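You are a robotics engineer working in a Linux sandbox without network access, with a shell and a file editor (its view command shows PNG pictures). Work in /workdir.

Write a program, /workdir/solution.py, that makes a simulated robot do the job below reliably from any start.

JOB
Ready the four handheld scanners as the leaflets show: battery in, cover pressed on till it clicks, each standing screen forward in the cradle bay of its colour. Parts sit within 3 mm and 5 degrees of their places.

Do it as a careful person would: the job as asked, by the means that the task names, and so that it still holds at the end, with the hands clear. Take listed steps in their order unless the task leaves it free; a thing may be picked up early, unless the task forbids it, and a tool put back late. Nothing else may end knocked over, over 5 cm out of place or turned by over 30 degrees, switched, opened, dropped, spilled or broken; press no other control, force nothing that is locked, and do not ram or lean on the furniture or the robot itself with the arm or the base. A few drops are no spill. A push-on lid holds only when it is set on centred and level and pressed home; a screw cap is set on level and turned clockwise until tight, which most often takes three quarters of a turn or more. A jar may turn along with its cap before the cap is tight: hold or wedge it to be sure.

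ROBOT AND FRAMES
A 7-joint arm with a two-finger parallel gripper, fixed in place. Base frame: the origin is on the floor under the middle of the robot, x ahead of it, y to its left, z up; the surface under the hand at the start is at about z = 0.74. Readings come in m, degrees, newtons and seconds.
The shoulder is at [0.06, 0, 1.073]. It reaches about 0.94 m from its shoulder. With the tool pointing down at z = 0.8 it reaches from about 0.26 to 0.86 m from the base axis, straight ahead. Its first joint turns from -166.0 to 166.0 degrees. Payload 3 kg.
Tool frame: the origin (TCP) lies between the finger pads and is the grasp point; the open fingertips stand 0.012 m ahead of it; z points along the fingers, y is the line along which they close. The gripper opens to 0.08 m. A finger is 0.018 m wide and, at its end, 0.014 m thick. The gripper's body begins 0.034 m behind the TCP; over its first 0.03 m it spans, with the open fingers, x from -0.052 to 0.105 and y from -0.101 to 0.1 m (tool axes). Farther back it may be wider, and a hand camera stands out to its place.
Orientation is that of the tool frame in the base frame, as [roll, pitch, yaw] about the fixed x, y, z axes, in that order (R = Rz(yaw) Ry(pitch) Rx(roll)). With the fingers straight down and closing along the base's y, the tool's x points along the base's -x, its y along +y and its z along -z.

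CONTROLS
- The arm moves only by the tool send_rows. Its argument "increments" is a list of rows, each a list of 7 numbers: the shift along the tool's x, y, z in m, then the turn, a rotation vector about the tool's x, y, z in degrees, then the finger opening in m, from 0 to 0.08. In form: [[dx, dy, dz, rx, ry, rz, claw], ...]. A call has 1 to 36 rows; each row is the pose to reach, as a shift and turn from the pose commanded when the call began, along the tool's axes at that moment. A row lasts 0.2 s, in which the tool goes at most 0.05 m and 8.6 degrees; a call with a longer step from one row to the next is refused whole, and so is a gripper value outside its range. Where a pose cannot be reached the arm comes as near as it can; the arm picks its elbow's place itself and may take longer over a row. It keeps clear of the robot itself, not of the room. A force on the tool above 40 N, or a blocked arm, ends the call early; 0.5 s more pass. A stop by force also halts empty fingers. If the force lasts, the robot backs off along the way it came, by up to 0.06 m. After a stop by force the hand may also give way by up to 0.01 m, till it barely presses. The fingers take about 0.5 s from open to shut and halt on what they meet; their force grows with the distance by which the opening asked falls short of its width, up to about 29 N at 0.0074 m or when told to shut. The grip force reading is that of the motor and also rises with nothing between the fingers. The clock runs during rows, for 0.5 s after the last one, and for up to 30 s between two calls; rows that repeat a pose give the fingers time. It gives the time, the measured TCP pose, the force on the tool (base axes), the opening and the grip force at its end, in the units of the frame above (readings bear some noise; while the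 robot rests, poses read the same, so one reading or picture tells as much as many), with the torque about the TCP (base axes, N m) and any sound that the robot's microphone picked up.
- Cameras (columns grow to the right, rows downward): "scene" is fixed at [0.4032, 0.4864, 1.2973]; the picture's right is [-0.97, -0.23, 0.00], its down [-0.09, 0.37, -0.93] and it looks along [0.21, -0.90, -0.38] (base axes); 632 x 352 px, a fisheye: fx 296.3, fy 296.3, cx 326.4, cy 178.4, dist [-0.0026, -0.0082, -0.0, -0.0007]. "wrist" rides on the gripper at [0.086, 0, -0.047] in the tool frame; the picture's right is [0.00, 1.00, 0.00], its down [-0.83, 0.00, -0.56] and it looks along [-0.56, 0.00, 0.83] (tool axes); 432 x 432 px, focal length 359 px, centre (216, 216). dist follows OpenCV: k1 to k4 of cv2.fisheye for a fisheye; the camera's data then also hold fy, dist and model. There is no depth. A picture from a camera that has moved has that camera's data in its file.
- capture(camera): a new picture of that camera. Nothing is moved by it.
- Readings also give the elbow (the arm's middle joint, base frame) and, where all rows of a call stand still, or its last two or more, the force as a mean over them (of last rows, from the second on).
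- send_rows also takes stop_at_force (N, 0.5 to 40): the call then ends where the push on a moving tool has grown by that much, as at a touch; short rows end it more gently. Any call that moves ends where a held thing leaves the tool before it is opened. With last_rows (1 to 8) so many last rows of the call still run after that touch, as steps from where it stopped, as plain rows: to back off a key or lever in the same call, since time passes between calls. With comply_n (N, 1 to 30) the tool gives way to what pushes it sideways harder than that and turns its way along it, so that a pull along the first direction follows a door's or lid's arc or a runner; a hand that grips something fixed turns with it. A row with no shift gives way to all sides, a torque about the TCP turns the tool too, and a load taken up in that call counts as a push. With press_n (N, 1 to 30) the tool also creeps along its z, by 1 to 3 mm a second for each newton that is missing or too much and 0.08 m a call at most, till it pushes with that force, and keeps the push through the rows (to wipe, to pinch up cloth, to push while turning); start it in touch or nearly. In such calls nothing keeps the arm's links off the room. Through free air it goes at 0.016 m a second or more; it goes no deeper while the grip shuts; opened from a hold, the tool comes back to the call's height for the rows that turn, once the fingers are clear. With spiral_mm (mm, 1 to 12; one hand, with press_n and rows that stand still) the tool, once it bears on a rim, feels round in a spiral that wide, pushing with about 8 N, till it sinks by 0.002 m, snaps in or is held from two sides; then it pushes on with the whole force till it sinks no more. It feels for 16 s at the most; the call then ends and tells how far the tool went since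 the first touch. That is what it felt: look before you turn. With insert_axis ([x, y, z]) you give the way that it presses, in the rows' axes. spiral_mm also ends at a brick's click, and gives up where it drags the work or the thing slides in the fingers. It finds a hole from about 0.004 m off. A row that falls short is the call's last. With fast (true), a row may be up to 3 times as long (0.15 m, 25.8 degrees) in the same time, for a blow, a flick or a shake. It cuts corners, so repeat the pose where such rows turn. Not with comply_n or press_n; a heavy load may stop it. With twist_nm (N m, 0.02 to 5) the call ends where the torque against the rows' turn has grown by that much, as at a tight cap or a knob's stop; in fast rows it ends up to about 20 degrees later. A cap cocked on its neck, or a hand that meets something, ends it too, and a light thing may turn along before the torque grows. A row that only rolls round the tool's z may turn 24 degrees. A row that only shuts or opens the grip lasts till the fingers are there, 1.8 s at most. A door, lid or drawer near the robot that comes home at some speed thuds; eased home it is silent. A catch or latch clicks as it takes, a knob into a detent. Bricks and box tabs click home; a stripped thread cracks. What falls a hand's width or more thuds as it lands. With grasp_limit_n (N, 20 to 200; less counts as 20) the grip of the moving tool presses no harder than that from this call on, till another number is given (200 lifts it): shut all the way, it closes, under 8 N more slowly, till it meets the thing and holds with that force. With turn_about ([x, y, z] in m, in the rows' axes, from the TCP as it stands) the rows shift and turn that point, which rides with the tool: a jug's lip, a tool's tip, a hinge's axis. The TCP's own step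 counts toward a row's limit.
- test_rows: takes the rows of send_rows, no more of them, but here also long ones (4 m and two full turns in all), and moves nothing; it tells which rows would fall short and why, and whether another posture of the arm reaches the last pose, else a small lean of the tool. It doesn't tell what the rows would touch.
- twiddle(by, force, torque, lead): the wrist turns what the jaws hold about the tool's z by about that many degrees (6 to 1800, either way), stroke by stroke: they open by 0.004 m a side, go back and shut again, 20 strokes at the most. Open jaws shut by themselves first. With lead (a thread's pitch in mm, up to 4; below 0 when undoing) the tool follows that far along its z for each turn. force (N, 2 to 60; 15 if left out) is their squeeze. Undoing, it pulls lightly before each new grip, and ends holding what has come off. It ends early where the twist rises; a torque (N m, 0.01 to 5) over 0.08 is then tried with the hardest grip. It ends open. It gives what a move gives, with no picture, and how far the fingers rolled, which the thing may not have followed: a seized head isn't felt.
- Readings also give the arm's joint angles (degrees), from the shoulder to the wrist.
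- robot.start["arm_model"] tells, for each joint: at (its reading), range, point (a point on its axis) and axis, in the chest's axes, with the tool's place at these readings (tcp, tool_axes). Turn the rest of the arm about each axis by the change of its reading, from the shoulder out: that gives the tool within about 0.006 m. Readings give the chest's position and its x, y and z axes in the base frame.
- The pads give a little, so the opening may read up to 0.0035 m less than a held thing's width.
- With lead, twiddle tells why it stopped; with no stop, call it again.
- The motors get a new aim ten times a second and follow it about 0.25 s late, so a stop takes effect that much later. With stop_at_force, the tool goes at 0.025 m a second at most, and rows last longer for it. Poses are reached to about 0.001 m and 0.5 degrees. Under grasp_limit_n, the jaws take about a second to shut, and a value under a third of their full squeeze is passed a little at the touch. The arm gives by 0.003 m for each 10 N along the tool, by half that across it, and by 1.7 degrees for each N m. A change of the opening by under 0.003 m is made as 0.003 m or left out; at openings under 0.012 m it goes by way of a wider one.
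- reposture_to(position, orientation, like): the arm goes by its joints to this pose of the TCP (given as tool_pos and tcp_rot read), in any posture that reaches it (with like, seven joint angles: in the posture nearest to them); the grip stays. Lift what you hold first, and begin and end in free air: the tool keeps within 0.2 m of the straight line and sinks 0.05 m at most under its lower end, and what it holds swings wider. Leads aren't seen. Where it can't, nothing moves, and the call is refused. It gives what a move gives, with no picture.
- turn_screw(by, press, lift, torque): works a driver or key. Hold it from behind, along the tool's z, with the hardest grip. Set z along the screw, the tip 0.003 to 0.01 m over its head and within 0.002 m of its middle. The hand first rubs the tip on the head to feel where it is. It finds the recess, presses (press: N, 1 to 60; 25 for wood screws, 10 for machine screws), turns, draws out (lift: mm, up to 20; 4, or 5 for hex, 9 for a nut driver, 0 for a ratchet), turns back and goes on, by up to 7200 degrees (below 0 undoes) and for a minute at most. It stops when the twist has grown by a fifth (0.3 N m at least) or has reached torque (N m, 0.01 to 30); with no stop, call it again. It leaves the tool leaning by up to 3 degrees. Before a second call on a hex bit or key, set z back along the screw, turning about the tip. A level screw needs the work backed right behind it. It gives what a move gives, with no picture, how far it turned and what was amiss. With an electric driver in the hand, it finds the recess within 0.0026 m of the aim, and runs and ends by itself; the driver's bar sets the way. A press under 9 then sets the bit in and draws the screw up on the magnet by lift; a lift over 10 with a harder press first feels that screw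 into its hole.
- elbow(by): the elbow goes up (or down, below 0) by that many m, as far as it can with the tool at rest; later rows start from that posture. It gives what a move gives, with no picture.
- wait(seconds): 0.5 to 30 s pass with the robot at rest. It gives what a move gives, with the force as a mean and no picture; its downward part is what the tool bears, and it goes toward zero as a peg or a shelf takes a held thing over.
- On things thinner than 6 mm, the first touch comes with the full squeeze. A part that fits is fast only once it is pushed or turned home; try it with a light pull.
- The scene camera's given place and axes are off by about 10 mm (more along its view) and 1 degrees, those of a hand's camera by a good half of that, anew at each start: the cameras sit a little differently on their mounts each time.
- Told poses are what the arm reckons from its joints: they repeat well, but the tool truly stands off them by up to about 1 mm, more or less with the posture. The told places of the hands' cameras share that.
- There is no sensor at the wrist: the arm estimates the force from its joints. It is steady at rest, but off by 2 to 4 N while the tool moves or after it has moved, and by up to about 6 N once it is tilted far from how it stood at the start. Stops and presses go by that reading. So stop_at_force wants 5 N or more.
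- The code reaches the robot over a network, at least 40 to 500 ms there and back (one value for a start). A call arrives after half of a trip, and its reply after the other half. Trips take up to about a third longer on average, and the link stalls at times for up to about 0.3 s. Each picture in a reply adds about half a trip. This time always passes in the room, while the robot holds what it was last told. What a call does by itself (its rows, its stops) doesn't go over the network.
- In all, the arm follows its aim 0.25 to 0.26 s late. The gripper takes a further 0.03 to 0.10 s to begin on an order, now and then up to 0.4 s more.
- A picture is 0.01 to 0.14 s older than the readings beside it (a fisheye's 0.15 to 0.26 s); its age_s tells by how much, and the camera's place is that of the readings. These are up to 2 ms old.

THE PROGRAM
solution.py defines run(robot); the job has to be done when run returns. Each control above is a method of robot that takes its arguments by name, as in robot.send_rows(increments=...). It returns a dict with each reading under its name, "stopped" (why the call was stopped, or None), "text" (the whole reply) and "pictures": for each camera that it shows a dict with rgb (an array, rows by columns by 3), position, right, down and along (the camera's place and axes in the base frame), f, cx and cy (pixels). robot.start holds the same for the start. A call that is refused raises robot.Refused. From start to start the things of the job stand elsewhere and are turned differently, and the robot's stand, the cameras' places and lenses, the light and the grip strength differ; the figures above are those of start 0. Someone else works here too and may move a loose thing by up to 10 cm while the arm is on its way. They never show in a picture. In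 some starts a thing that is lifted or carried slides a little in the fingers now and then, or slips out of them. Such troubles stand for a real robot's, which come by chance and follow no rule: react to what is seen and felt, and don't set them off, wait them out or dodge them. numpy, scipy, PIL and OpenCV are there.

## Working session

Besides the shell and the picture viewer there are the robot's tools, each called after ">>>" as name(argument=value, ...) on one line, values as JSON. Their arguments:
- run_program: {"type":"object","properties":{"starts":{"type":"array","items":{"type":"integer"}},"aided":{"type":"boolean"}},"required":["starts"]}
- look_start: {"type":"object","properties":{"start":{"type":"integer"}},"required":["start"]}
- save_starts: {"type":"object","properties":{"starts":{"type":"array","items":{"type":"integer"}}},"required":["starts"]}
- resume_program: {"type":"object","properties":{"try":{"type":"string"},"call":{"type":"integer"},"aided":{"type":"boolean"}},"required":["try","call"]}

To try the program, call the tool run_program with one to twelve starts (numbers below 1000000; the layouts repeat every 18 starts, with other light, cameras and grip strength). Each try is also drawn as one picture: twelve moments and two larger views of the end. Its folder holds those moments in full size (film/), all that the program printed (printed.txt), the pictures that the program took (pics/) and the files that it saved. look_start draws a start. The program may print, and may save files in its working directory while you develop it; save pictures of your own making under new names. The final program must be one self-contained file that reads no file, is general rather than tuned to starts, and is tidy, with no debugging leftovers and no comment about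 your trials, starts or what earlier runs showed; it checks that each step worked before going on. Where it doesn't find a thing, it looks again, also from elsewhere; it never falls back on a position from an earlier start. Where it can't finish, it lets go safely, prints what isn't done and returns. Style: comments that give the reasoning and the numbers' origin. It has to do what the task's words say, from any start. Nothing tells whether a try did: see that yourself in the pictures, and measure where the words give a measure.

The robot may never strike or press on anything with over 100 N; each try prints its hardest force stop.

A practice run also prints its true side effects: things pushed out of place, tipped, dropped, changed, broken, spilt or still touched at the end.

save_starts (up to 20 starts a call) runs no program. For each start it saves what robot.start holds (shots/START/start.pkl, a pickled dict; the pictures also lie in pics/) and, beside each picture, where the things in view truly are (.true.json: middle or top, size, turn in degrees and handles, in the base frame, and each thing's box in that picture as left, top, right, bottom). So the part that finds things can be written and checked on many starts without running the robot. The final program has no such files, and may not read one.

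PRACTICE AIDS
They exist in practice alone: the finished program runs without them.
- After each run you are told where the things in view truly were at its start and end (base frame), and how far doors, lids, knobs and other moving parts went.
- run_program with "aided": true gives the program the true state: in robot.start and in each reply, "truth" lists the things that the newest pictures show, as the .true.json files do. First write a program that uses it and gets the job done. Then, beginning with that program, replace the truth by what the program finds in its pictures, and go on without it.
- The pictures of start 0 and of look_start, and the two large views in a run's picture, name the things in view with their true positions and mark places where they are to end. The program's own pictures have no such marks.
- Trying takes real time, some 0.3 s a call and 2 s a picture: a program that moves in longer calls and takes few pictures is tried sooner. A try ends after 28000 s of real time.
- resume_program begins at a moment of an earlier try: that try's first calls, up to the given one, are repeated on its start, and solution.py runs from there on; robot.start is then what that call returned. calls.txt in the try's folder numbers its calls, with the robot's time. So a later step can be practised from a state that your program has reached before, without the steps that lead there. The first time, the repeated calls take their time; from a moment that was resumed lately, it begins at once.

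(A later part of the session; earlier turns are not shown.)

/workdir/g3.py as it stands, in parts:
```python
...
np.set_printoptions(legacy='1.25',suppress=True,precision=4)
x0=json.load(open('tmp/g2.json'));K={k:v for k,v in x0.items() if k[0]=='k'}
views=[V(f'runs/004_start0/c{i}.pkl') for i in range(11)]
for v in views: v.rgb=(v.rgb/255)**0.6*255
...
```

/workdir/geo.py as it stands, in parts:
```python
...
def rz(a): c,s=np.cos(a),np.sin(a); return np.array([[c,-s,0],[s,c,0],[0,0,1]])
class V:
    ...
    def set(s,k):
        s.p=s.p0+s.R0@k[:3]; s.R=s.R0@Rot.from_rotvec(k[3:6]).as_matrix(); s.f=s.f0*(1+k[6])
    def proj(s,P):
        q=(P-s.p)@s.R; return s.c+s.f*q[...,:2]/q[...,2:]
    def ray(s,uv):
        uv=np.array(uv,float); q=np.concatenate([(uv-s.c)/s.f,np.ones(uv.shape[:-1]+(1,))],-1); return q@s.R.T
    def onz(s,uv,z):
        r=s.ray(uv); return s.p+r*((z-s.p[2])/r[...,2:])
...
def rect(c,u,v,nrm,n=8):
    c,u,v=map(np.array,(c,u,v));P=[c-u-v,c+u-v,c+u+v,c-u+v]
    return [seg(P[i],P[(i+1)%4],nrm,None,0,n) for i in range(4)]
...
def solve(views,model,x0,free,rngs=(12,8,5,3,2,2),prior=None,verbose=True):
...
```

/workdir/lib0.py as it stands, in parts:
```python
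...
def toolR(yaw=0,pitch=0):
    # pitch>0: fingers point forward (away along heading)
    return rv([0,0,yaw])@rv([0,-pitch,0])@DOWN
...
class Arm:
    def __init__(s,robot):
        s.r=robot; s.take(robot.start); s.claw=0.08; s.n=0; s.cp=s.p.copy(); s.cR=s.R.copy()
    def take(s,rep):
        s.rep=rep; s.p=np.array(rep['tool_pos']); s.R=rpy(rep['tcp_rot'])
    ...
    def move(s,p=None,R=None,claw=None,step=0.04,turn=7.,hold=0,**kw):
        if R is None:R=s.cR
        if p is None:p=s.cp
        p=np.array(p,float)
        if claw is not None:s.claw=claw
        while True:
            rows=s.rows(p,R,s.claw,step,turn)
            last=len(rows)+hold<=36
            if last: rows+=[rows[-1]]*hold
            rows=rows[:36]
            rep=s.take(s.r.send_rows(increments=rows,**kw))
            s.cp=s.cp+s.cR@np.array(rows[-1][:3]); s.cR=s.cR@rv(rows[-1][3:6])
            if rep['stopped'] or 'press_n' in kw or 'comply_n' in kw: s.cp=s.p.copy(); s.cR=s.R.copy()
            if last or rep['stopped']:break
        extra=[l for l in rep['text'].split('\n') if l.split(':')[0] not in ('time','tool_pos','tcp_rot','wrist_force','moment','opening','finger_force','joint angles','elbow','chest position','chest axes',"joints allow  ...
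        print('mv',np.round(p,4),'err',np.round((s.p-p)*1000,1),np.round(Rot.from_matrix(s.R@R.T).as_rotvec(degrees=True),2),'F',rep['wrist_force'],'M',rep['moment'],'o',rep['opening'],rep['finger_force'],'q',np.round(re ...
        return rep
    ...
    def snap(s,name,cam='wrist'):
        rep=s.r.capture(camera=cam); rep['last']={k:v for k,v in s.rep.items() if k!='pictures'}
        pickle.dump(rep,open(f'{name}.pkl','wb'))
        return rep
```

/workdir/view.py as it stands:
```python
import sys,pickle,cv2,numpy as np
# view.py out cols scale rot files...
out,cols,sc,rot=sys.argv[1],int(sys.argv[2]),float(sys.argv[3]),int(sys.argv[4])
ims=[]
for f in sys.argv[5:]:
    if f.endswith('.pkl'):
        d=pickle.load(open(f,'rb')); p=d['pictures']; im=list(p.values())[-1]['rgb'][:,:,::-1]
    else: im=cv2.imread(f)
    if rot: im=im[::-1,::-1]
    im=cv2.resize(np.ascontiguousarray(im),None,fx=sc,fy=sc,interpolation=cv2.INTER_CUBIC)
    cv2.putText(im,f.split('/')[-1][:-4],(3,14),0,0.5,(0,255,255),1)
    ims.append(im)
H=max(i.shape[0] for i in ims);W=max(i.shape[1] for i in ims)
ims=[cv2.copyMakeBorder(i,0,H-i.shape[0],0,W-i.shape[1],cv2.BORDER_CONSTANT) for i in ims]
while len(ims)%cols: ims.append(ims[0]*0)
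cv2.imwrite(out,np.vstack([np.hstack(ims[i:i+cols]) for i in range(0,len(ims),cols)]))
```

View /workdir/tmp/a.png

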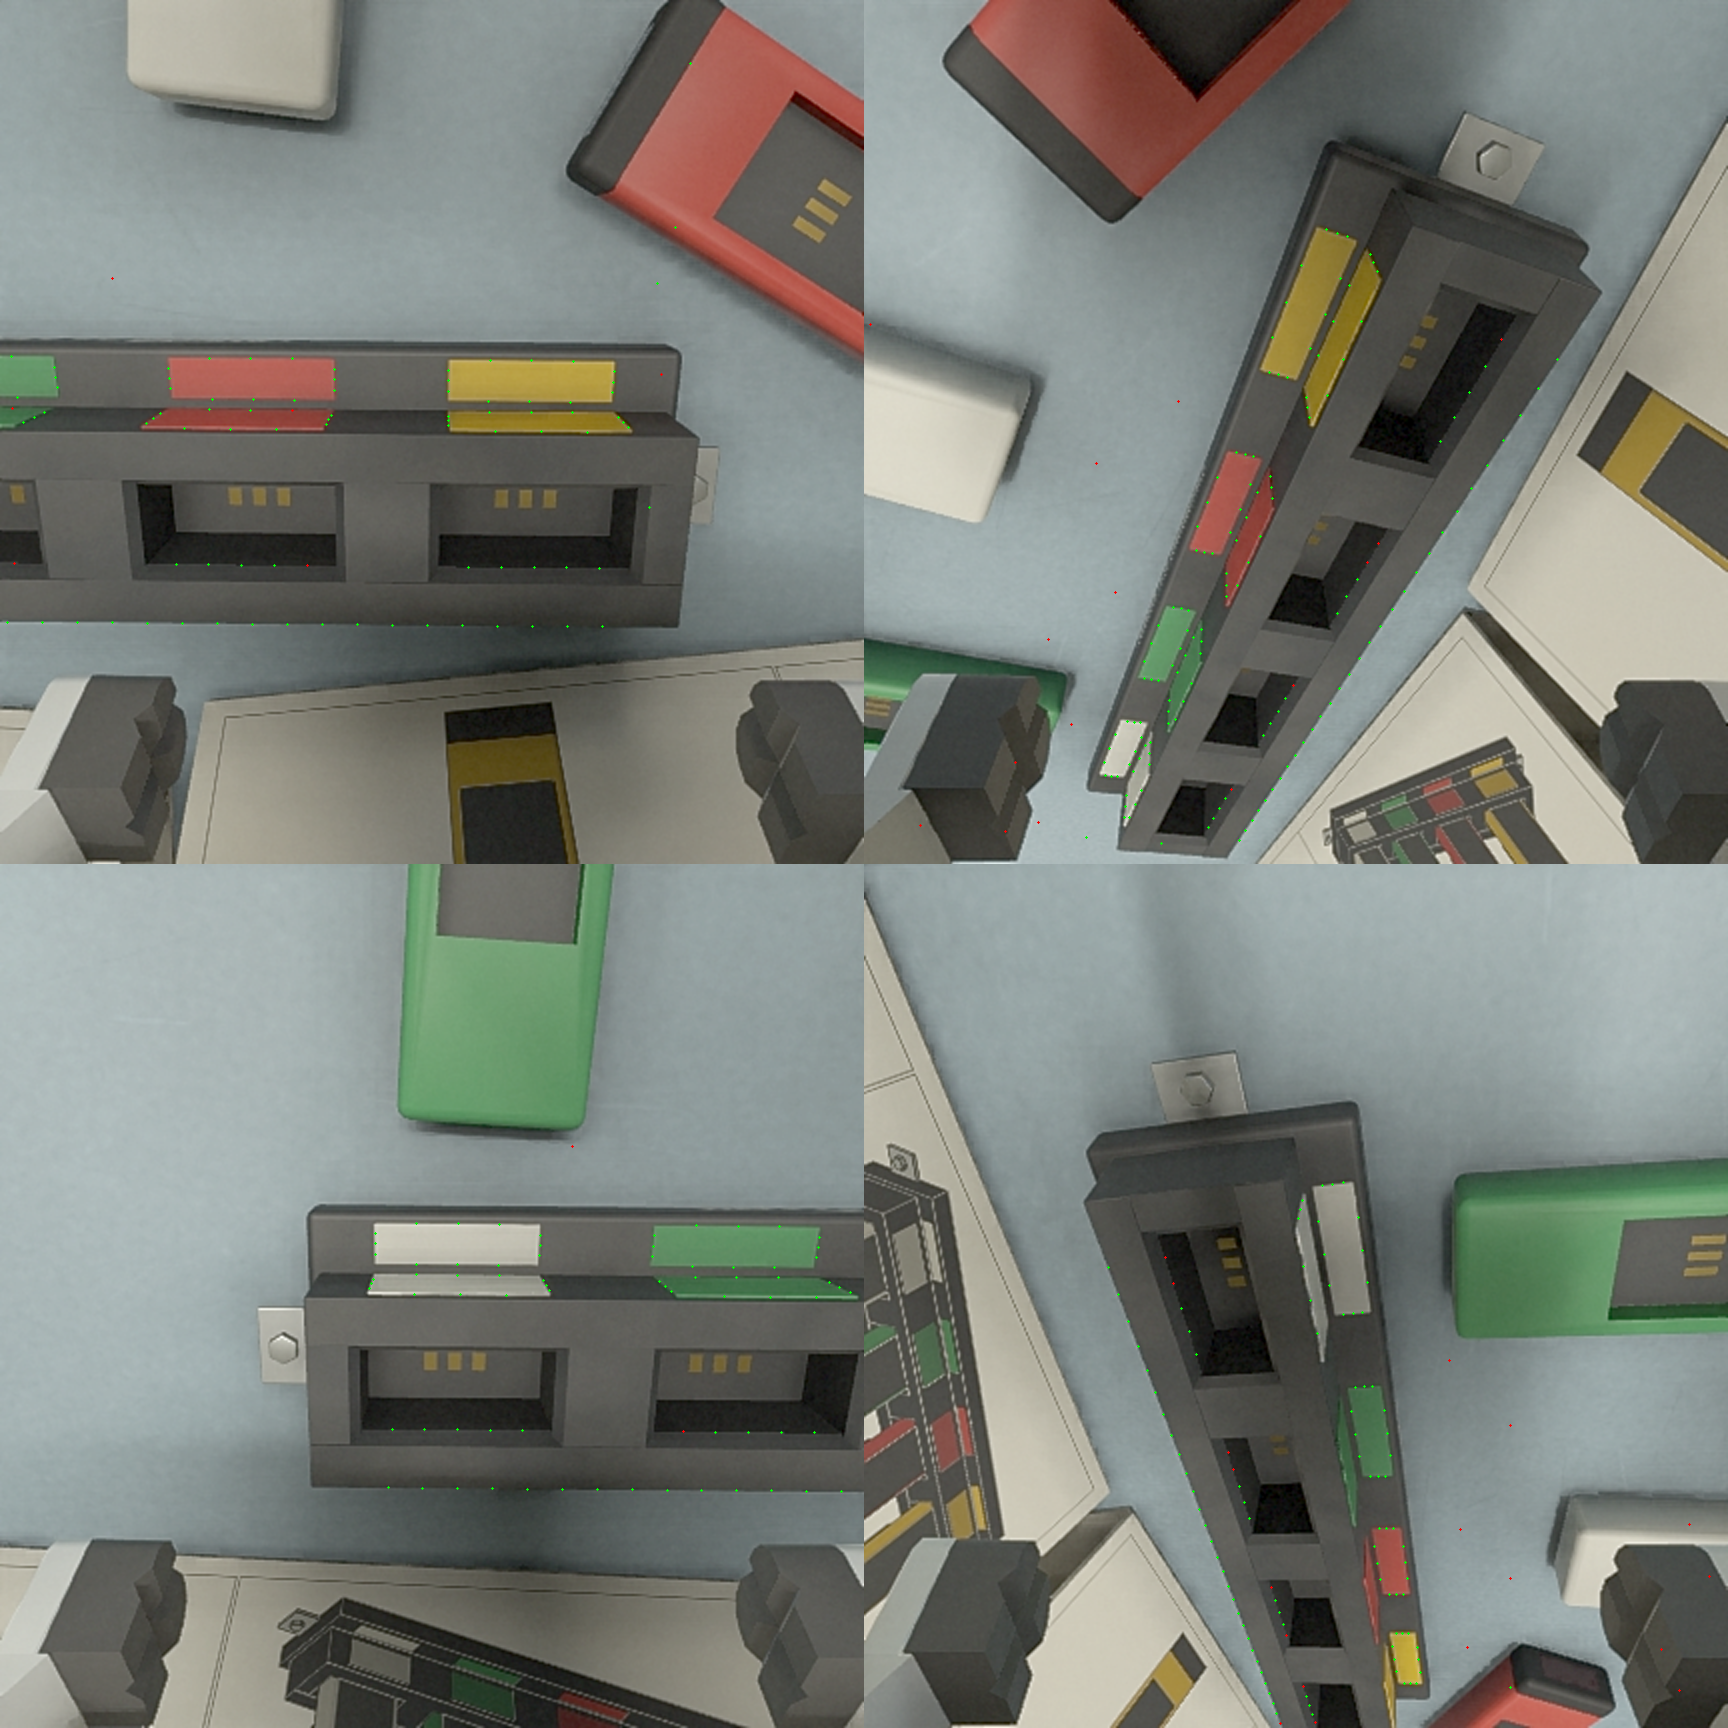

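```bash
cd /workdir; cat > g4.py <<'E'
from geo import *
import json
np.set_printoptions(legacy='1.25',suppress=True,precision=4)
x0=json.load(open('tmp/g2.json'));K={k:v for k,v in x0.items() if k[0]=='k'};k=np.array([K['k%d'%i] for i in range(7)])
views=[V(f'runs/004_start0/c{i}.pkl') for i in range(11)]
for v in views: v.rgb=(v.rgb/255)**0.6*255; v.set(k)
def model(x):
    E=[]
    for b in (0,3):
        for j in (-1,0,1): E+=rect([0,(b-1.5)*.088+j*x['gp'],x['gz']],[x['gl']/2,0,0],[0,x['gw']/2,0],[0,0,1],2)
    return E,rz(0),np.array([x['x'],x['y'],x['z']])
x=dict(x=.781,y=.1002,z=.7412,gp=.008,gz=.016,gl=.006,gw=.004,**K)
x,M=solve([views[i] for i in (0,3,5,7,9)],model,x,['x','y','gp','gz','gl','gw'],rngs=(2,2,1.5))
print({k:round(v*1000,2) for k,v in x.items()})
ims=[]
for i,z in((7,.7871),(9,.7871),(8,.7871),(10,.7871)):
    X,Y=np.meshgrid(0.82-np.arange(450)*.0002,0.02-np.arange(550)*.0002,indexing='ij')
    uv=views[i].proj(np.dstack([X,Y,X*0+z])).astype(np.float32)
    im=cv2.remap(np.clip(views[i].rgb*1.6,0,255),uv[...,0],uv[...,1],cv2.INTER_CUBIC)[:,:,::-1].clip(0,255).astype(np.uint8).copy()
    for xx in np.arange(.74,.821,.01): r=int(round((.82-xx)/.0002));cv2.line(im,(0,r),(12,r),(0,255,255));cv2.putText(im,'%.0f'%(xx*1000),(14,r+4),0,.35,(0,255,255))
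    cv2.rectangle(im,(int((.02+.0318-.032)/.0002),int((.82-.7807-.016)/.0002)),(int((.02+.0318+.032)/.0002),int((.82-.7807+.016)/.0002)),(0,255,0))
    ims.append(im)
cv2.imwrite('tmp/a.png',np.vstack([np.hstack(ims[:2]),np.hstack(ims[2:])]))
# leaflets
def px(i,u,w): return (431-(u-432*(i%4)),431-(w-432*(i//4)))
print('leaflet feet',views[0].onz(px(0,198,138),.745),views[0].onz(px(0,215,134),.745),views[0].onz(px(0,1,155),.745),views[0].onz(px(0,430,136),.745))
A=[V(f'runs/003_start0/v{i}.pkl') for i in range(6)]
for v in A:v.set(k)
def tri(*obs):
    M=np.zeros((3,3));b=np.zeros(3)
    for i,u,w in obs:
        r=A[i].ray((431-(u%864)/2,431-(w%864)/2));r/=np.linalg.norm(r);P=np.eye(3)-np.outer(r,r);M+=P;b+=P@A[i].p
    return np.linalg.solve(M,b)
print('R leaflet foot',tri((1,1033,684),(3,1113,1529)),'mid line',tri((1,1069,393),(3,1155,1146)))
r=A[1].ray((431-(1069%864)/2,431-74/2));print(A[1].p,r)
E
python3 g4.py
```

```text
2 159 med 0.198
2 158 med 0.197
1.5 157 med 0.191
{'x': 780.89, 'y': 100.12, 'z': 741.2, 'gp': 7.96, 'gz': 16.13, 'gl': 6.31, 'gw': 4.22, 'k0': -4.75, 'k1': -1.47, 'k2': -3.39, 'k3': -6.81, 'k4': 0.52, 'k5': -7.89, 'k6': 0}
leaflet feet [0.8661 0.1173 0.745 ] [0.8715 0.0973 0.745 ] [0.8414 0.3464 0.745 ] [ 0.8722 -0.1583  0.745 ]
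R leaflet foot [0.8779 0.1003 0.7418] mid line [0.9437 0.0867 0.8654]
[ 0.619  -0.0249  0.9989] [1.1148 0.3202 0.0198]
```

View /workdir/tmp/a.png

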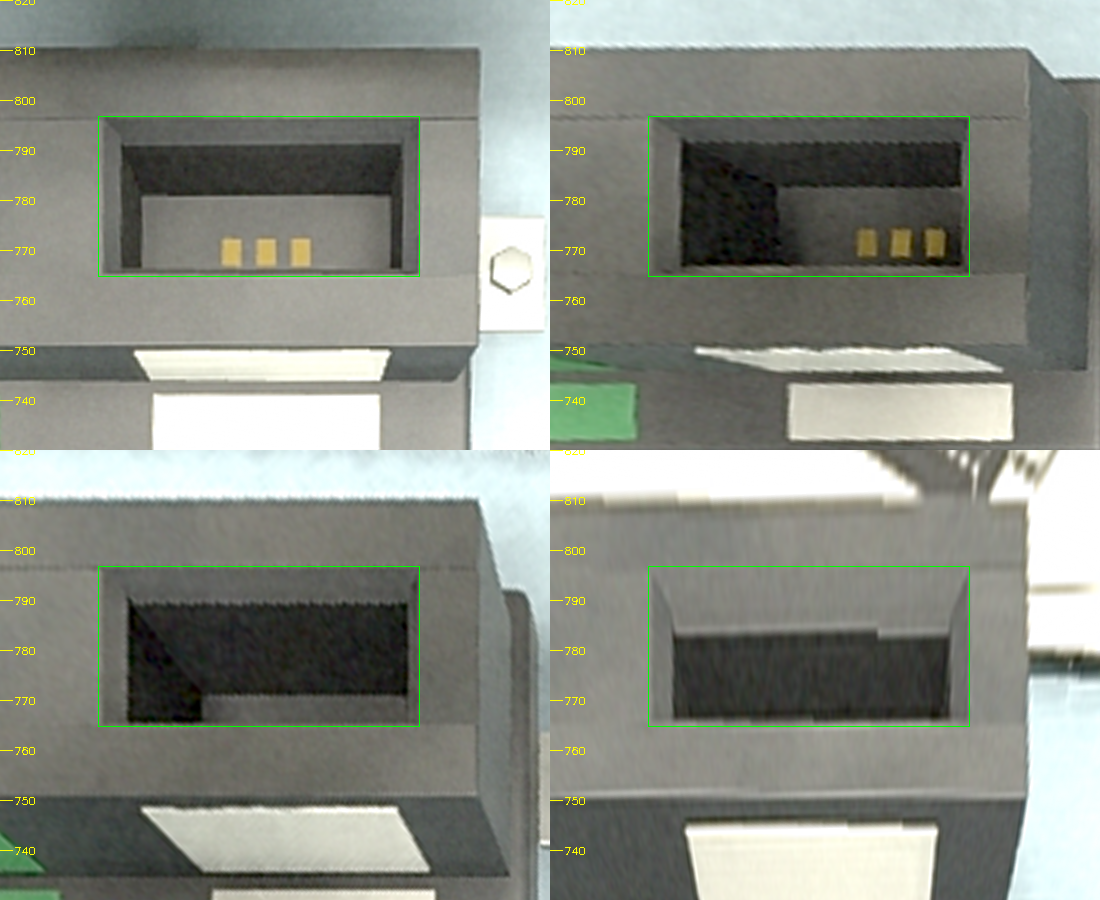

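```bash
cd /workdir; python3 - <<'E'
s=open('lib0.py').read()
s=s.replace("if rep['stopped'] or 'press_n'","if rep['stopped'] or 'out of reach' in rep['text'] or 'press_n'")
s+='''
    def truth(s,near=None,name=None):
        rep=s.snap(name or 'tmp_t')
        for t in rep['truth']:
            if near is None or np.hypot(t['centre'][0]-near[0],t['centre'][1]-near[1])<0.06: print('   T',{k:v for k,v in t.items() if k not in('box',)})
'''
open('lib0.py','w').write(s)
E
cat > e3.py <<'E'
def run(robot):
    a=Arm(robot); Z=0.7412
    B=np.array([0.4709,0.3436]); S=np.array([0.5139,0.0628]); C=np.array([0.5579,-0.1245])
    W=S+0.0037*np.array([np.cos(.042),np.sin(.042)])
    a.move([*B,0.82],toolR(59.85),claw=0.06); a.snap('b0')
    a.move([*B,Z+0.0095+0.012],step=0.02,hold=1); a.snap('b1')
    a.move(claw=0.0,hold=2); a.snap('b2')
    a.move([*B,0.83],step=0.02); a.truth(B,'b3')
    a.move([*W,0.83],toolR(2.4));a.snap('b4')
    a.move([*W,Z+0.024+0.0215+0.01],step=0.02,hold=1);a.truth(W,'b5')
    a.move([*W,Z+0.016+0.0215-0.004],step=0.003,stop_at_force=7);a.truth(W,'b6')
    a.move(claw=0.052);a.move([*W,0.83],step=0.02);a.truth(W,'b7')
    a.move([*C,0.83],toolR(-42.03),claw=0.066); a.snap('c0')
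    a.move([*C,Z+0.0025+0.012],step=0.02,hold=1); a.snap('c1')
    a.move(claw=0.0,hold=2); a.snap('c2')
    a.move([*C,0.83],step=0.02); a.truth(C,'c3')
    a.move([*W,0.83],toolR(2.4));a.snap('c4')
    a.move([*W,Z+0.033+0.0145+0.01],step=0.02,hold=1);a.truth(W,'c5')
    a.move([*W,Z+0.024+0.0145-0.004],step=0.003,stop_at_force=7);a.truth(W,'c6')
    for f in (10,15,20,25):
        r=a.move(hold=5,press_n=f)
        if 'click' in r['text']:break
    a.truth(W,'c7')
    a.move(claw=0.06);a.move([*W,0.83],step=0.02);a.truth(W,'c8')
    a.move([*W,0.88],claw=0.08);a.truth(W,'c9')
E
cat lib0.py e3.py > solution.py
```

```text
(no output)
```

>>> run_program(starts=[0], aided=true)

```text
start 0: the program ran to its end; ended at 44 s after 41 calls; force stops 0; side effects: none; picture: runs/005_start0/film.png
truly, at the start (base frame, m): yellow handheld scanner middle [0.513, 0.062, 0.752], turned -88.0 degrees; blue battery middle [0.507, 0.487, 0.748], turned -6.0 degrees; red handheld scanner middle [0.691, 0.319, 0.752], turned 150.0 degrees; blue battery middle [0.664, 0.45, 0.748], turned 92.0 degrees; green handheld scanner middle [0.628, -0.019, 0.752], turned 87.0 degrees; blue battery middle [0.47, 0.343, 0.748], turned 150.0 degrees; white handheld scanner middle [0.586, 0.15, 0.752], turned 84.0 degrees; blue battery middle [0.574, 0.396, 0.748], turned 175.0 degrees; black battery cover middle [0.429, -0.211, 0.746], turned 28.0 degrees; black battery cover middle [0.609, -0.221, 0.746], turned -104.0 degrees; black battery cover middle [0.557, -0.125, 0.746], turned -132.0 degrees; black battery cover middle [0.767, -0.279, 0.746], turned -38.0 degrees
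truly, at the end (base frame, m): yellow handheld scanner middle [0.513, 0.062, 0.752], turned -87.0 degrees; blue battery middle [0.507, 0.487, 0.748], turned -6.0 degrees; red handheld scanner middle [0.691, 0.319, 0.752], turned 150.0 degrees; blue battery middle [0.664, 0.45, 0.748], turned 92.0 degrees; green handheld scanner middle [0.628, -0.019, 0.752], turned 87.0 degrees; white handheld scanner middle [0.586, 0.15, 0.752], turned 84.0 degrees; blue battery middle [0.574, 0.396, 0.748], turned 175.0 degrees; black battery cover middle [0.517, 0.063, 0.77], turned -87.0 degrees; black battery cover middle [0.767, -0.279, 0.746], turned -38.0 degrees
5181 0.0628 0.7805] err [-0.5 -0.3 -1.1] [-0.1 -0.1 -0. ] F [-4.0, 1.0, 13.4] M [-0.22, -0.02, -0.04] o 0.0458 29.6 q [  8  22   0 143   0  15   5] t 35.4 ['mean force: [-3.9, 1.11, 13.47]', 'heard: snap']
mv [0.5176 0.0625 0.7794] err [0.2 0.1 0. ] [0.1 0.  0. ] F [-4.6, 1.0, 17.2] M [-0.23, 0.03, -0.06] o 0.0458 28.8 q [  8  22   0 143   0  15   5] t 37.2 ['mean force: [-6.61, 0.56, 18.82]']
mv [0.5178 0.0626 0.7794] err [ 0.1  0.  -0.1] [ 0.01 -0.2  -0.  ] F [-7.2, 0.7, 24.4] M [-0.23, -0.01, -0.05] o 0.0458 28.8 q [  8  22   0 143   0  15   5] t 39.1 ['mean force: [-7.23, 0.64, 24.16]']
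   T {'name': 'yellow handheld scanner', 'centre': [0.514, 0.062, 0.752], 'size': [0.056, 0.15, 0.024], 'yaw': -87.0, 'tilt': 0, 'foot_top_z': [0.74, 0.764]}
   T {'name': 'blue battery', 'centre': [0.518, 0.063, 0.764], 'size': [0.038, 0.058, 0.017], 'yaw': 93.0, 'tilt': 0, 'foot_top_z': [0.756, 0.773]}
   T {'name': 'black battery cover', 'centre': [0.518, 0.063, 0.77], 'size': [0.046, 0.066, 0.013], 'yaw': -87.0, 'tilt': 0, 'foot_top_z': [0.764, 0.777]}
mv [0.5179 0.0626 0.7793] err [-0.1  0.   0. ] [0. 0. 0.] F [-0.6, 0.8, 0.0] M [-0.17, -0.09, -0.08] o 0.0598 0.0 q [  8  22   0 143   0  14   5] t 41.4 ['mean force: [-0.75, 0.7, -0.05]']
mv [0.5176 0.063  0.83  ] err [ -1.    0.3 -10.1] [-0.11  0.3  -0.  ] F [-0.8, 1.0, 0.9] M [-0.15, -0.02, -0.02] o 0.0598 0.0 q [  8  15   0 145   0  20   5] t 42.6 
   T {'name': 'yellow handheld scanner', 'centre': [0.513, 0.062, 0.752], 'size': [0.056, 0.15, 0.024], 'yaw': -87.0, 'tilt': 0, 'foot_top_z': [0.74, 0.764]}
   T {'name': 'blue battery', 'centre': [0.518, 0.063, 0.764], 'size': [0.038, 0.058, 0.017], 'yaw': 93.0, 'tilt': 0, 'foot_top_z': [0.756, 0.773]}
   T {'name': 'black battery cover', 'centre': [0.517, 0.063, 0.77], 'size': [0.046, 0.066, 0.013], 'yaw': -87.0, 'tilt': 0, 'foot_top_z': [0.764, 0.777]}
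mv [0.5176 0.063  0.88  ] err [ -0.1   0.3 -10.1] [-0.11  0.3  -0.  ] F [-1.0, 2.2, -2.0] M [-0.22, -0.1, 0.0] o 0.0799 0.1 q [  8   7   0 145   0  28   6] t 43.9 
   T {'name': 'yellow handheld scanner', 'centre': [0.513, 0.062, 0.752], 'size': [0.056, 0.15, 0.024], 'yaw': -87.0, 'tilt': 0, 'foot_top_z': [0.74, 0.764]}
   T {'name': 'blue battery', 'centre': [0.518, 0.063, 0.764], 'size': [0.038, 0.058, 0.017], 'yaw': 93.0, 'tilt': 0, 'foot_top_z': [0.756, 0.773]}
   T {'name': 'black battery cover', 'centre': [0.517, 0.063, 0.77], 'size': [0.046, 0.066, 0.013], 'yaw': -87.0, 'tilt': 0, 'foot_top_z': [0.764, 0.777]}
```

```bash
cd /workdir; R=runs/005_start0; head -c 5000 $R/printed.txt; python3 view.py tmp/a.png 4 1 1 $R/b{0,2,3,4,5,6,7}.pkl $R/c{2,3,4,5,6,7,8,9}.pkl; cat $R/calls.txt | tail -3
```

```text
mv [0.4709 0.3436 0.82  ] err [-0.5  0.   0. ] [-0.09  0.05  0.05] F [-2.5, 1.6, -0.6] M [-0.18, -0.22, -0.01] o 0.0601 0.0 q [ 25  24  14 130 -12  28 -11] t 2.7 
mv [0.4709 0.3436 0.7627] err [-0.1  0.  -0.2] [-0.09  0.05 -0.05] F [-0.6, 0.8, 0.4] M [0.07, -0.06, -0.05] o 0.0601 0.0 q [ 27  32  11 128 -16  22  -9] t 4.3 
mv [0.4709 0.3436 0.7627] err [-0.1 -0.1 -0.1] [-0.09  0.05 -0.05] F [-0.3, 0.9, 0.4] M [0.06, -0.02, -0.08] o 0.0372 29.0 q [ 27  32  11 128 -16  22  -9] t 6.5 ['mean force: [-0.5, 0.87, 0.35]']
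mv [0.4709 0.3436 0.83  ] err [-0.6  0.1 -0.1] [-0.09  0.05 -0.05] F [-1.0, 1.6, -0.6] M [-0.11, -0.19, -0.05] o 0.0372 28.8 q [ 24  22  15 130 -12  29 -12] t 8.1 
   T {'name': 'blue battery', 'centre': [0.47, 0.344, 0.816], 'size': [0.038, 0.058, 0.017], 'yaw': 150.0, 'tilt': 0, 'foot_top_z': [0.808, 0.825]}
mv [0.5176 0.063  0.83  ] err [-0.5 -0.5  0.2] [-0.1  0.1  0. ] F [0.0, 1.4, 0.2] M [-0.18, 0.08, 0.06] o 0.0372 28.9 q [  8  13   0 145   0  22   6] t 10.8 
mv [0.5176 0.063  0.7967] err [-0.2  0.   0.1] [-0.1 -0.   0.1] F [-0.7, 0.8, -0.1] M [-0.08, -0.13, -0.01] o 0.0372 29.7 q [  8  19   0 144   0  18   5] t 12.3 
   T {'name': 'yellow handheld scanner', 'centre': [0.513, 0.062, 0.752], 'size': [0.056, 0.15, 0.024], 'yaw': -88.0, 'tilt': 0, 'foot_top_z': [0.74, 0.764]}
   T {'name': 'blue battery', 'centre': [0.517, 0.063, 0.783], 'size': [0.038, 0.058, 0.017], 'yaw': 93.0, 'tilt': 0, 'foot_top_z': [0.774, 0.791]}
mv [0.5176 0.063  0.7747] err [0.4 0.2 3.7] [-0.1  0.1  0.1] F [-1.6, 1.7, 1.1] M [-0.14, -0.25, 0.04] o 0.0372 28.7 q [  8  22   0 143   0  15   5] t 15.0 ["stopped in row 8: the force on the tool changed by as much as was asked; the commanded pose now lies on the row's line, as far along as the tool got"]
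   T {'name': 'yellow handheld scanner', 'centre': [0.513, 0.062, 0.752], 'size': [0.056, 0.15, 0.024], 'yaw': -87.0, 'tilt': 0, 'foot_top_z': [0.74, 0.764]}
   T {'name': 'blue battery', 'centre': [0.518, 0.063, 0.765], 'size': [0.038, 0.058, 0.017], 'yaw': 93.0, 'tilt': 0, 'foot_top_z': [0.756, 0.773]}
mv [0.518  0.0632 0.7784] err [ 0.   0.1 -0.1] [0. 0. 0.] F [-1.5, 1.7, 0.4] M [-0.16, -0.25, 0.03] o 0.0521 0.1 q [  8  22   0 143   0  15   5] t 16.2 ['mean force: [-1.61, 1.73, 0.48]']
mv [0.5176 0.063  0.83  ] err [-0.9 -0.2 -0.1] [ 0.  -0.1 -0. ] F [-0.1, 3.6, 0.0] M [-0.34, -0.1, 0.07] o 0.0521 0.0 q [  8  13   0 145   0  22   5] t 17.4 
   T {'name': 'yellow handheld scanner', 'centre': [0.513, 0.062, 0.752], 'size': [0.056, 0.15, 0.024], 'yaw': -87.0, 'tilt': 0, 'foot_top_z': [0.74, 0.764]}
   T {'name': 'blue battery', 'centre': [0.518, 0.063, 0.764], 'size': [0.038, 0.058, 0.017], 'yaw': 93.0, 'tilt': 0, 'foot_top_z': [0.756, 0.773]}
mv [ 0.5579 -0.1245  0.83  ] err [-0.9 -0.2 -0.4] [ 0.2   0.22 -0.17] F [-0.8, 0.9, 0.1] M [-0.04, -0.09, -0.07] o 0.0662 0.0 q [ -2  20 -12 134   9  27  22] t 19.8 
mv [ 0.5579 -0.1245  0.7557] err [-0.6 -0.7 -0.5] [ 0.2   0.22 -0.17] F [-0.5, 3.3, -0.1] M [-0.32, -0.05, -0.02] o 0.0662 0.0 q [ -4  31  -8 132  13  18  18] t 21.6 
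mv [ 0.5579 -0.1245  0.7557] err [-0.6 -0.7 -0.4] [ 0.13  0.15 -0.07] F [-0.6, 3.4, -0.1] M [-0.33, -0.07, -0.02] o 0.0458 28.8 q [ -4  31  -8 132  13  18  18] t 23.8 ['mean force: [-0.54, 3.26, -0.15]']
mv [ 0.5579 -0.1245  0.83  ] err [-1.4 -0.3 -0.4] [ 0.14  0.01 -0.07] F [-0.3, 1.6, 0.1] M [-0.08, -0.14, -0.08] o 0.0458 28.8 q [ -1  20 -12 135   9  26  22] t 25.4 
   T {'name': 'black battery cover', 'centre': [0.556, -0.125, 0.82], 'size': [0.046, 0.066, 0.013], 'yaw': -132.0, 'tilt': 0, 'foot_top_z': [0.814, 0.827]}
mv [0.5176 0.063  0.83  ] err [-1.1 -0.2 -0.3] [ 0.01 -0.2  -0.4 ] F [-0.8, 1.5, 0.4] M [-0.09, -0.15, -0.03] o 0.0458 29.2 q [  8  13   0 145   0  22   6] t 27.6 
mv [0.5176 0.063  0.7987] err [-0.8 -0.4 -0.3] [ 0.1 -0.1  0.1] F [-0.5, 2.1, -0.1] M [-0.06, -0.13, -0.02] o 0.0458 28.8 q [  8  18   0 144   0  17   5] t 29.1 
   T {'name': 'yellow handheld scanner', 'centre': [0.513, 0.062, 0.752], 'size': [0.056, 0.15, 0.024], 'yaw': -87.0, 'tilt': 0, 'foot_top_z': [0.74, 0.764]}
   T {'name': 'blue battery', 'centre': [0.518, 0.063, 0.764], 'size': [0.038, 0.058, 0.017], 'yaw': 93.0, 'tilt': 0, 'foot_top_z': [0.756, 0.773]}
   T {'name': 'black battery cover', 'centre': [0.517, 0.063, 0.789], 'size': [0.046, 0.066, 0.013], 'yaw': -87.0, 'tilt': 0, 'foot_top_z': [0.783, 0.796]}
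mv [0.5176 0.063  0.7757] err [-0.4 -0.4  5. ] [ 0.1 -0.1  0.1] F [-0.9, 1.9, 1.9] M [-0.26, -0.12, -0.06] o 0.0458 28.8 q [  8  22   0 143   0  15   5] t 31.6 ["stopped in row 8: the force on the tool changed by as much as was asked; the commanded pose now lies on the row's line, as far along as the tool got"]
   T {'name': 'yellow handheld scanner', 'centre': [0.513, 0.062, 0.752], 'size': [0.056, 0.15, 0.024], 'yaw': -87.0, 'tilt': 0, 'foot_top_z': [0.74, 0.764]}
   T {'name': 'blue battery', 'centre': [0.518, 0.063, 0.764], 'size': [0.038, 0.058, 0.017], 'yaw': 93.0, 'tilt': 0, 'foot_top_z': [0.756, 0.773]}
   T {'39 42.8 s capture
40 43.9 s send_rows
41 44.0 s capture
```

View /workdir/tmp/a.png

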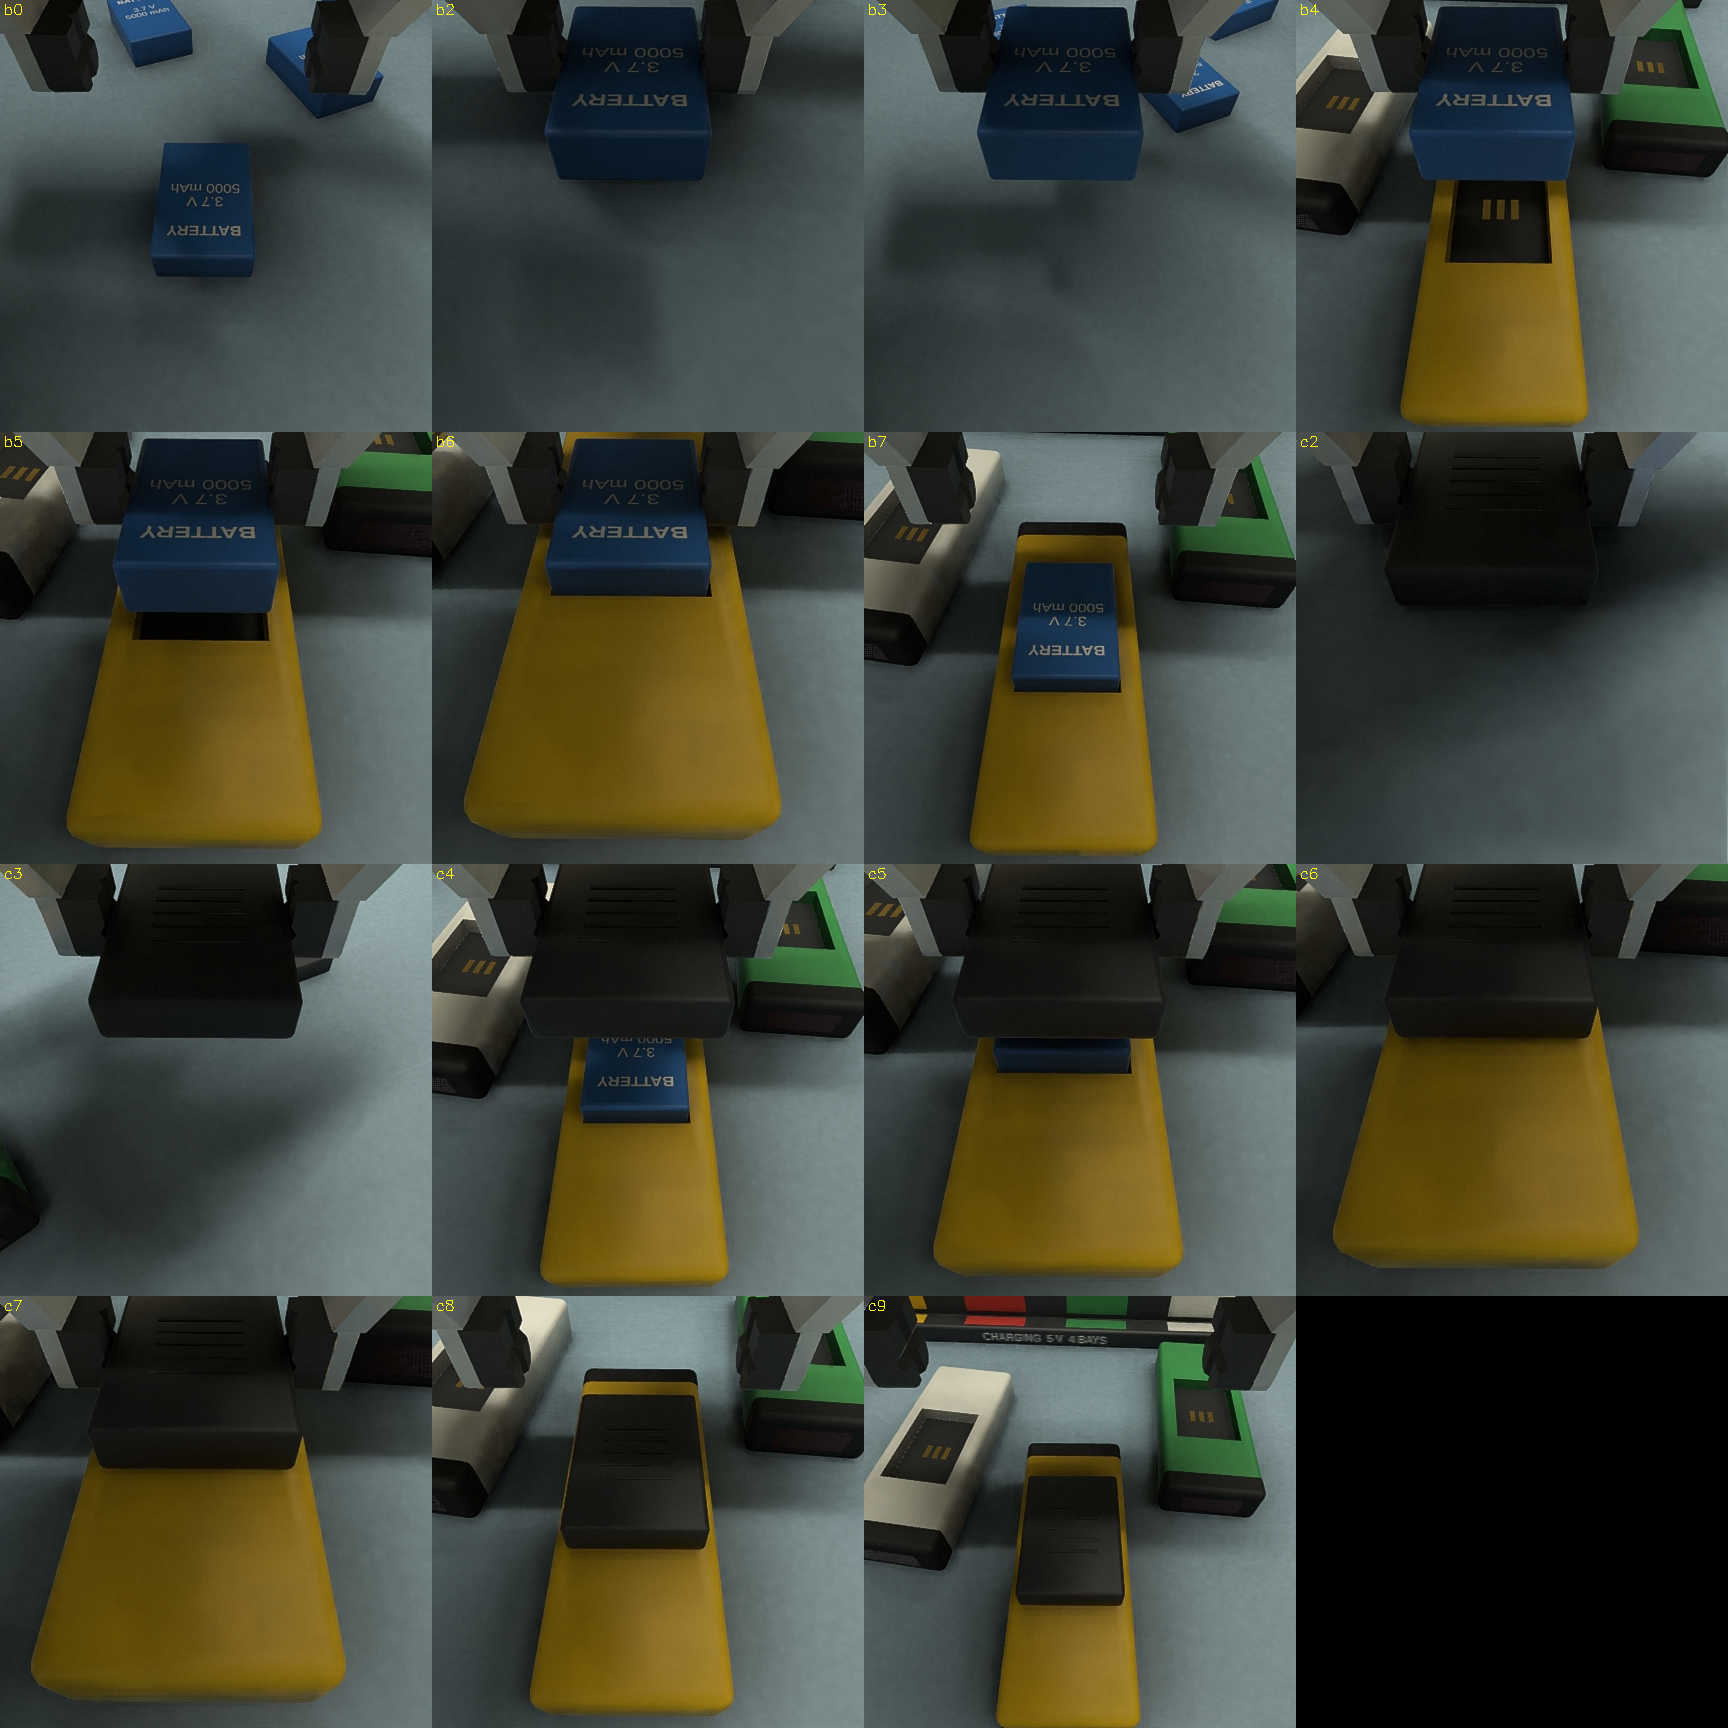

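```bash
cd /workdir; python3 - <<'E'
s=open('lib0.py').read()
s=s.replace("        while True:\n            rows=s.rows","        stay=p is s.cp\n        while True:\n            s.cp=s.p.copy(); s.cR=s.R.copy()\n            rows=s.rows")
s=s.replace("        if R is None:R=s.cR\n        if p is None:p=s.cp\n","        if R is None:R=s.tR if p is not None else s.R\n        if p is None:p=s.p\n        else: s.tR=R\n")
s=s.replace("s.cR=s.R.copy()\n    def take","s.cR=s.R.copy(); s.tR=s.R.copy()\n    def take")
s=s.replace("print('   T',{k:v for k,v in t.items() if k not in('box',)})","print('   T',*[v for k,v in t.items() if k not in('box','size')])")
open('lib0.py','w').write(s)
E
cat > e4.py <<'E'
def run(robot):
    robot.start=robot.wait(seconds=0.5)
    a=Arm(robot); Z=0.7412
    S=np.array([0.5139,0.0628]); h=np.array([np.cos(.05),np.sin(.05)])
    # carry to free place, head toward the robot
    a.move([*S,0.82],toolR(3),claw=0.072)
    a.move([*S,Z+0.015],step=0.02); a.move(claw=0,hold=1)
    a.move([*S,0.80],step=0.02); a.truth(S,'a0')
    S=np.array([0.42,0.0]); a.move([*S,0.80],toolR(90)); a.move([*S,0.80],toolR(175))
    a.move([*S,Z+0.0155],step=0.02); a.move(claw=0.072); a.move([*S,0.82]); a.truth(S,'a1')
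    h=np.array([np.cos(np.radians(175)),np.sin(np.radians(175))])
    G=S+0.056*h
    a.move([*G,0.82],toolR(90));a.move([*G,0.82],toolR(-5));a.truth(S,'a2')
    a.move([*G,Z+0.0135],step=0.02); a.move(claw=0,hold=1)
    a.move([*G,Z+0.03],step=0.01); a.truth(S,'a3')
    for c in (0.050,0.052,0.053,0.054):
        a.move(claw=0.06);a.move([*G,Z+0.0135],step=0.02);a.move(claw=c,hold=2)
        a.move([*G,Z+0.03],step=0.01); a.truth(S,'a4_%d'%(c*1e4))
        a.move([*G,Z+0.0135],step=0.01)
    for ang in (20,40,60,80,90):
        t=np.radians(ang); P=G-h*0.131*(1-np.cos(t))
        a.move([*P,Z+0.0135*np.cos(t)+0.131*np.sin(t)],step=0.01); a.truth(S,'a5_%d'%ang)
    a.move([*P,Z+0.16],step=0.01); a.truth(S,'a6')
    a.move(hold=10); a.truth(S,'a7')
    a.move(claw=0,hold=2); a.truth(S,'a8')
E
cat lib0.py e4.py > solution.py
```

```text
(no output)
```

>>> resume_program(try="runs/005_start0", call=40, aided=true)

```text
start 0: the program ran to its end; ended at 109 s after 59 calls; force stops 0; side effects: hh yellow is still touched; picture: runs/006_start0/film.png
truly, at the start (base frame, m): yellow handheld scanner middle [0.513, 0.062, 0.752], turned -88.0 degrees; blue battery middle [0.507, 0.487, 0.748], turned -6.0 degrees; red handheld scanner middle [0.691, 0.319, 0.752], turned 150.0 degrees; blue battery middle [0.664, 0.45, 0.748], turned 92.0 degrees; green handheld scanner middle [0.628, -0.019, 0.752], turned 87.0 degrees; blue battery middle [0.47, 0.343, 0.748], turned 150.0 degrees; white handheld scanner middle [0.586, 0.15, 0.752], turned 84.0 degrees; blue battery middle [0.574, 0.396, 0.748], turned 175.0 degrees; black battery cover middle [0.429, -0.211, 0.746], turned 28.0 degrees; black battery cover middle [0.609, -0.221,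 0.746], turned -104.0 degrees; black battery cover middle [0.557, -0.125, 0.746], turned -132.0 degrees; black battery cover middle [0.767, -0.279, 0.746], turned -38.0 degrees
truly, at the end (base frame, m): yellow handheld scanner middle [0.507, -0.007, 0.839], turned 85.0 degrees; blue battery middle [0.507, 0.487, 0.748], turned -6.0 degrees; red handheld scanner middle [0.691, 0.319, 0.752], turned 150.0 degrees; blue battery middle [0.664, 0.45, 0.748], turned 92.0 degrees; green handheld scanner middle [0.628, -0.019, 0.752], turned 87.0 degrees; white handheld scanner middle [0.586, 0.15, 0.752], turned 84.0 degrees; blue battery middle [0.574, 0.396, 0.748], turned 175.0 degrees; black battery cover middle [0.429, -0.211, 0.746], turned 28.0 degrees; black battery cover middle [0.609, -0.221, 0.746], turned -104.0 degrees; black battery cover middle [0.523, -0.008, 0.849], turned 85.0 degrees; black battery cover middle [0.767, -0.279, 0.746], turned -38.0 degrees
0.2 -0.3] [ 0.03  0.3  -0.  ] F [-0.1, 1.5, -3.3] M [-0.06, 0.0, -0.01] o 0.0561 5.8 q [-33  15  18 164 -64   5  54] t 93.0 
   T yellow handheld scanner [0.42, 0.0, 0.76] 85.0 7 [0.74, 0.781]
   T blue battery [0.417, 0.0, 0.773] -95.0 7 [0.761, 0.785]
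   T black battery cover [0.418, 0.0, 0.779] 85.0 7 [0.769, 0.789]
mv [0.3642 0.0049 0.7547] err [-0.5  0.   1.6] [ 0.06 -0.51 -0.1 ] F [-1.8, 0.9, 1.6] M [-0.08, -0.15, -0.05] o 0.0561 6.0 q [-26  19  10 160 -78   3  67] t 94.2 
mv [0.3721 0.0042 0.7987] err [ 0.5  0.2 -1.5] [-0.06  0.41  0.  ] F [-0.4, 1.0, -0.8] M [-0.07, -0.21, 0.0] o 0.0561 5.7 q [-47   8  37 168 -38   8  33] t 95.8 
   T yellow handheld scanner [0.425, 0.0, 0.774] 85.0 18 [0.739, 0.808]
   T blue battery [0.425, 0.0, 0.787] -95.0 18 [0.77, 0.804]
   T black battery cover [0.427, 0.0, 0.793] 85.0 18 [0.776, 0.809]
mv [0.3947 0.0022 0.8357] err [-0.   0.3  0.6] [-0.2   0.02  0.1 ] F [0.0, 2.2, -2.7] M [-0.25, -0.01, -0.01] o 0.0561 6.3 q [-60  -6  65 167  18  16  -7] t 97.7 
   T yellow handheld scanner [0.436, -0.001, 0.794] 85.0 38 [0.738, 0.849]
   T blue battery [0.441, -0.002, 0.806] -95.0 38 [0.781, 0.83]
   T black battery cover [0.444, -0.002, 0.811] 85.0 38 [0.786, 0.836]
mv [ 4.295e-01 -8.000e-04  8.614e-01] err [-0.7 -0.7 -0.1] [ 0.39 -0.13  0.1 ] F [-1.1, 0.7, -1.9] M [-0.13, -0.04, -0.04] o 0.0561 6.4 q [-59  -8  63 162  18  23  -8] t 99.8 
   T yellow handheld scanner [0.457, -0.003, 0.807] 85.0 54 [0.739, 0.875]
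   T blue battery [0.465, -0.004, 0.817] -95.0 54 [0.788, 0.845]
   T black battery cover [0.469, -0.004, 0.821] 85.0 54 [0.79, 0.852]
mv [ 0.4721 -0.0046  0.8726] err [0.2 1.  0.8] [-0.31 -0.07 -0.4 ] F [-0.3, 1.6, -1.2] M [-0.21, -0.01, 0.0] o 0.0561 6.1 q [-66   0  66 154   0  26   5] t 101.6 
mv [ 0.4947 -0.0065  0.8722] err [ 0.9 -0.9  0.6] [-0.   0.   0.1] F [-1.9, 2.9, 3.2] M [-0.24, -0.02, 0.09] o 0.0561 6.0 q [-68   8  65 149 -15  28  15] t 103.0 
mv [ 0.4947 -0.0065  0.9012] err [-0.4 -0.2 -1.2] [ 0.3  -0.03  0.1 ] F [0.4, 1.7, -4.6] M [-0.23, 0.16, -0.03] o 0.0561 6.3 q [-71  -4  71 150   8  32  -2] t 104.4 
mv [ 0.4943 -0.0067  0.9   ] err [-0.2  0.1 -0.1] [-0.09  0.11  0.  ] F [0.4, 1.7, -5.0] M [-0.22, 0.15, -0.01] o 0.0561 6.1 q [-71  -4  71 150   8  32  -2] t 107.5 ['mean force: [0.39, 1.76, -4.86]']
mv [ 0.4941 -0.0066  0.8999] err [-0.3  0.2  0.1] [ 0.01  0.1  -0.  ] F [-0.1, 2.0, -4.7] M [-0.22, 0.08, 0.01] o 0.0559 29.1 q [-71  -4  71 150   8  32  -2] t 108.9 ['mean force: [0.15, 1.8, -4.69]']
```

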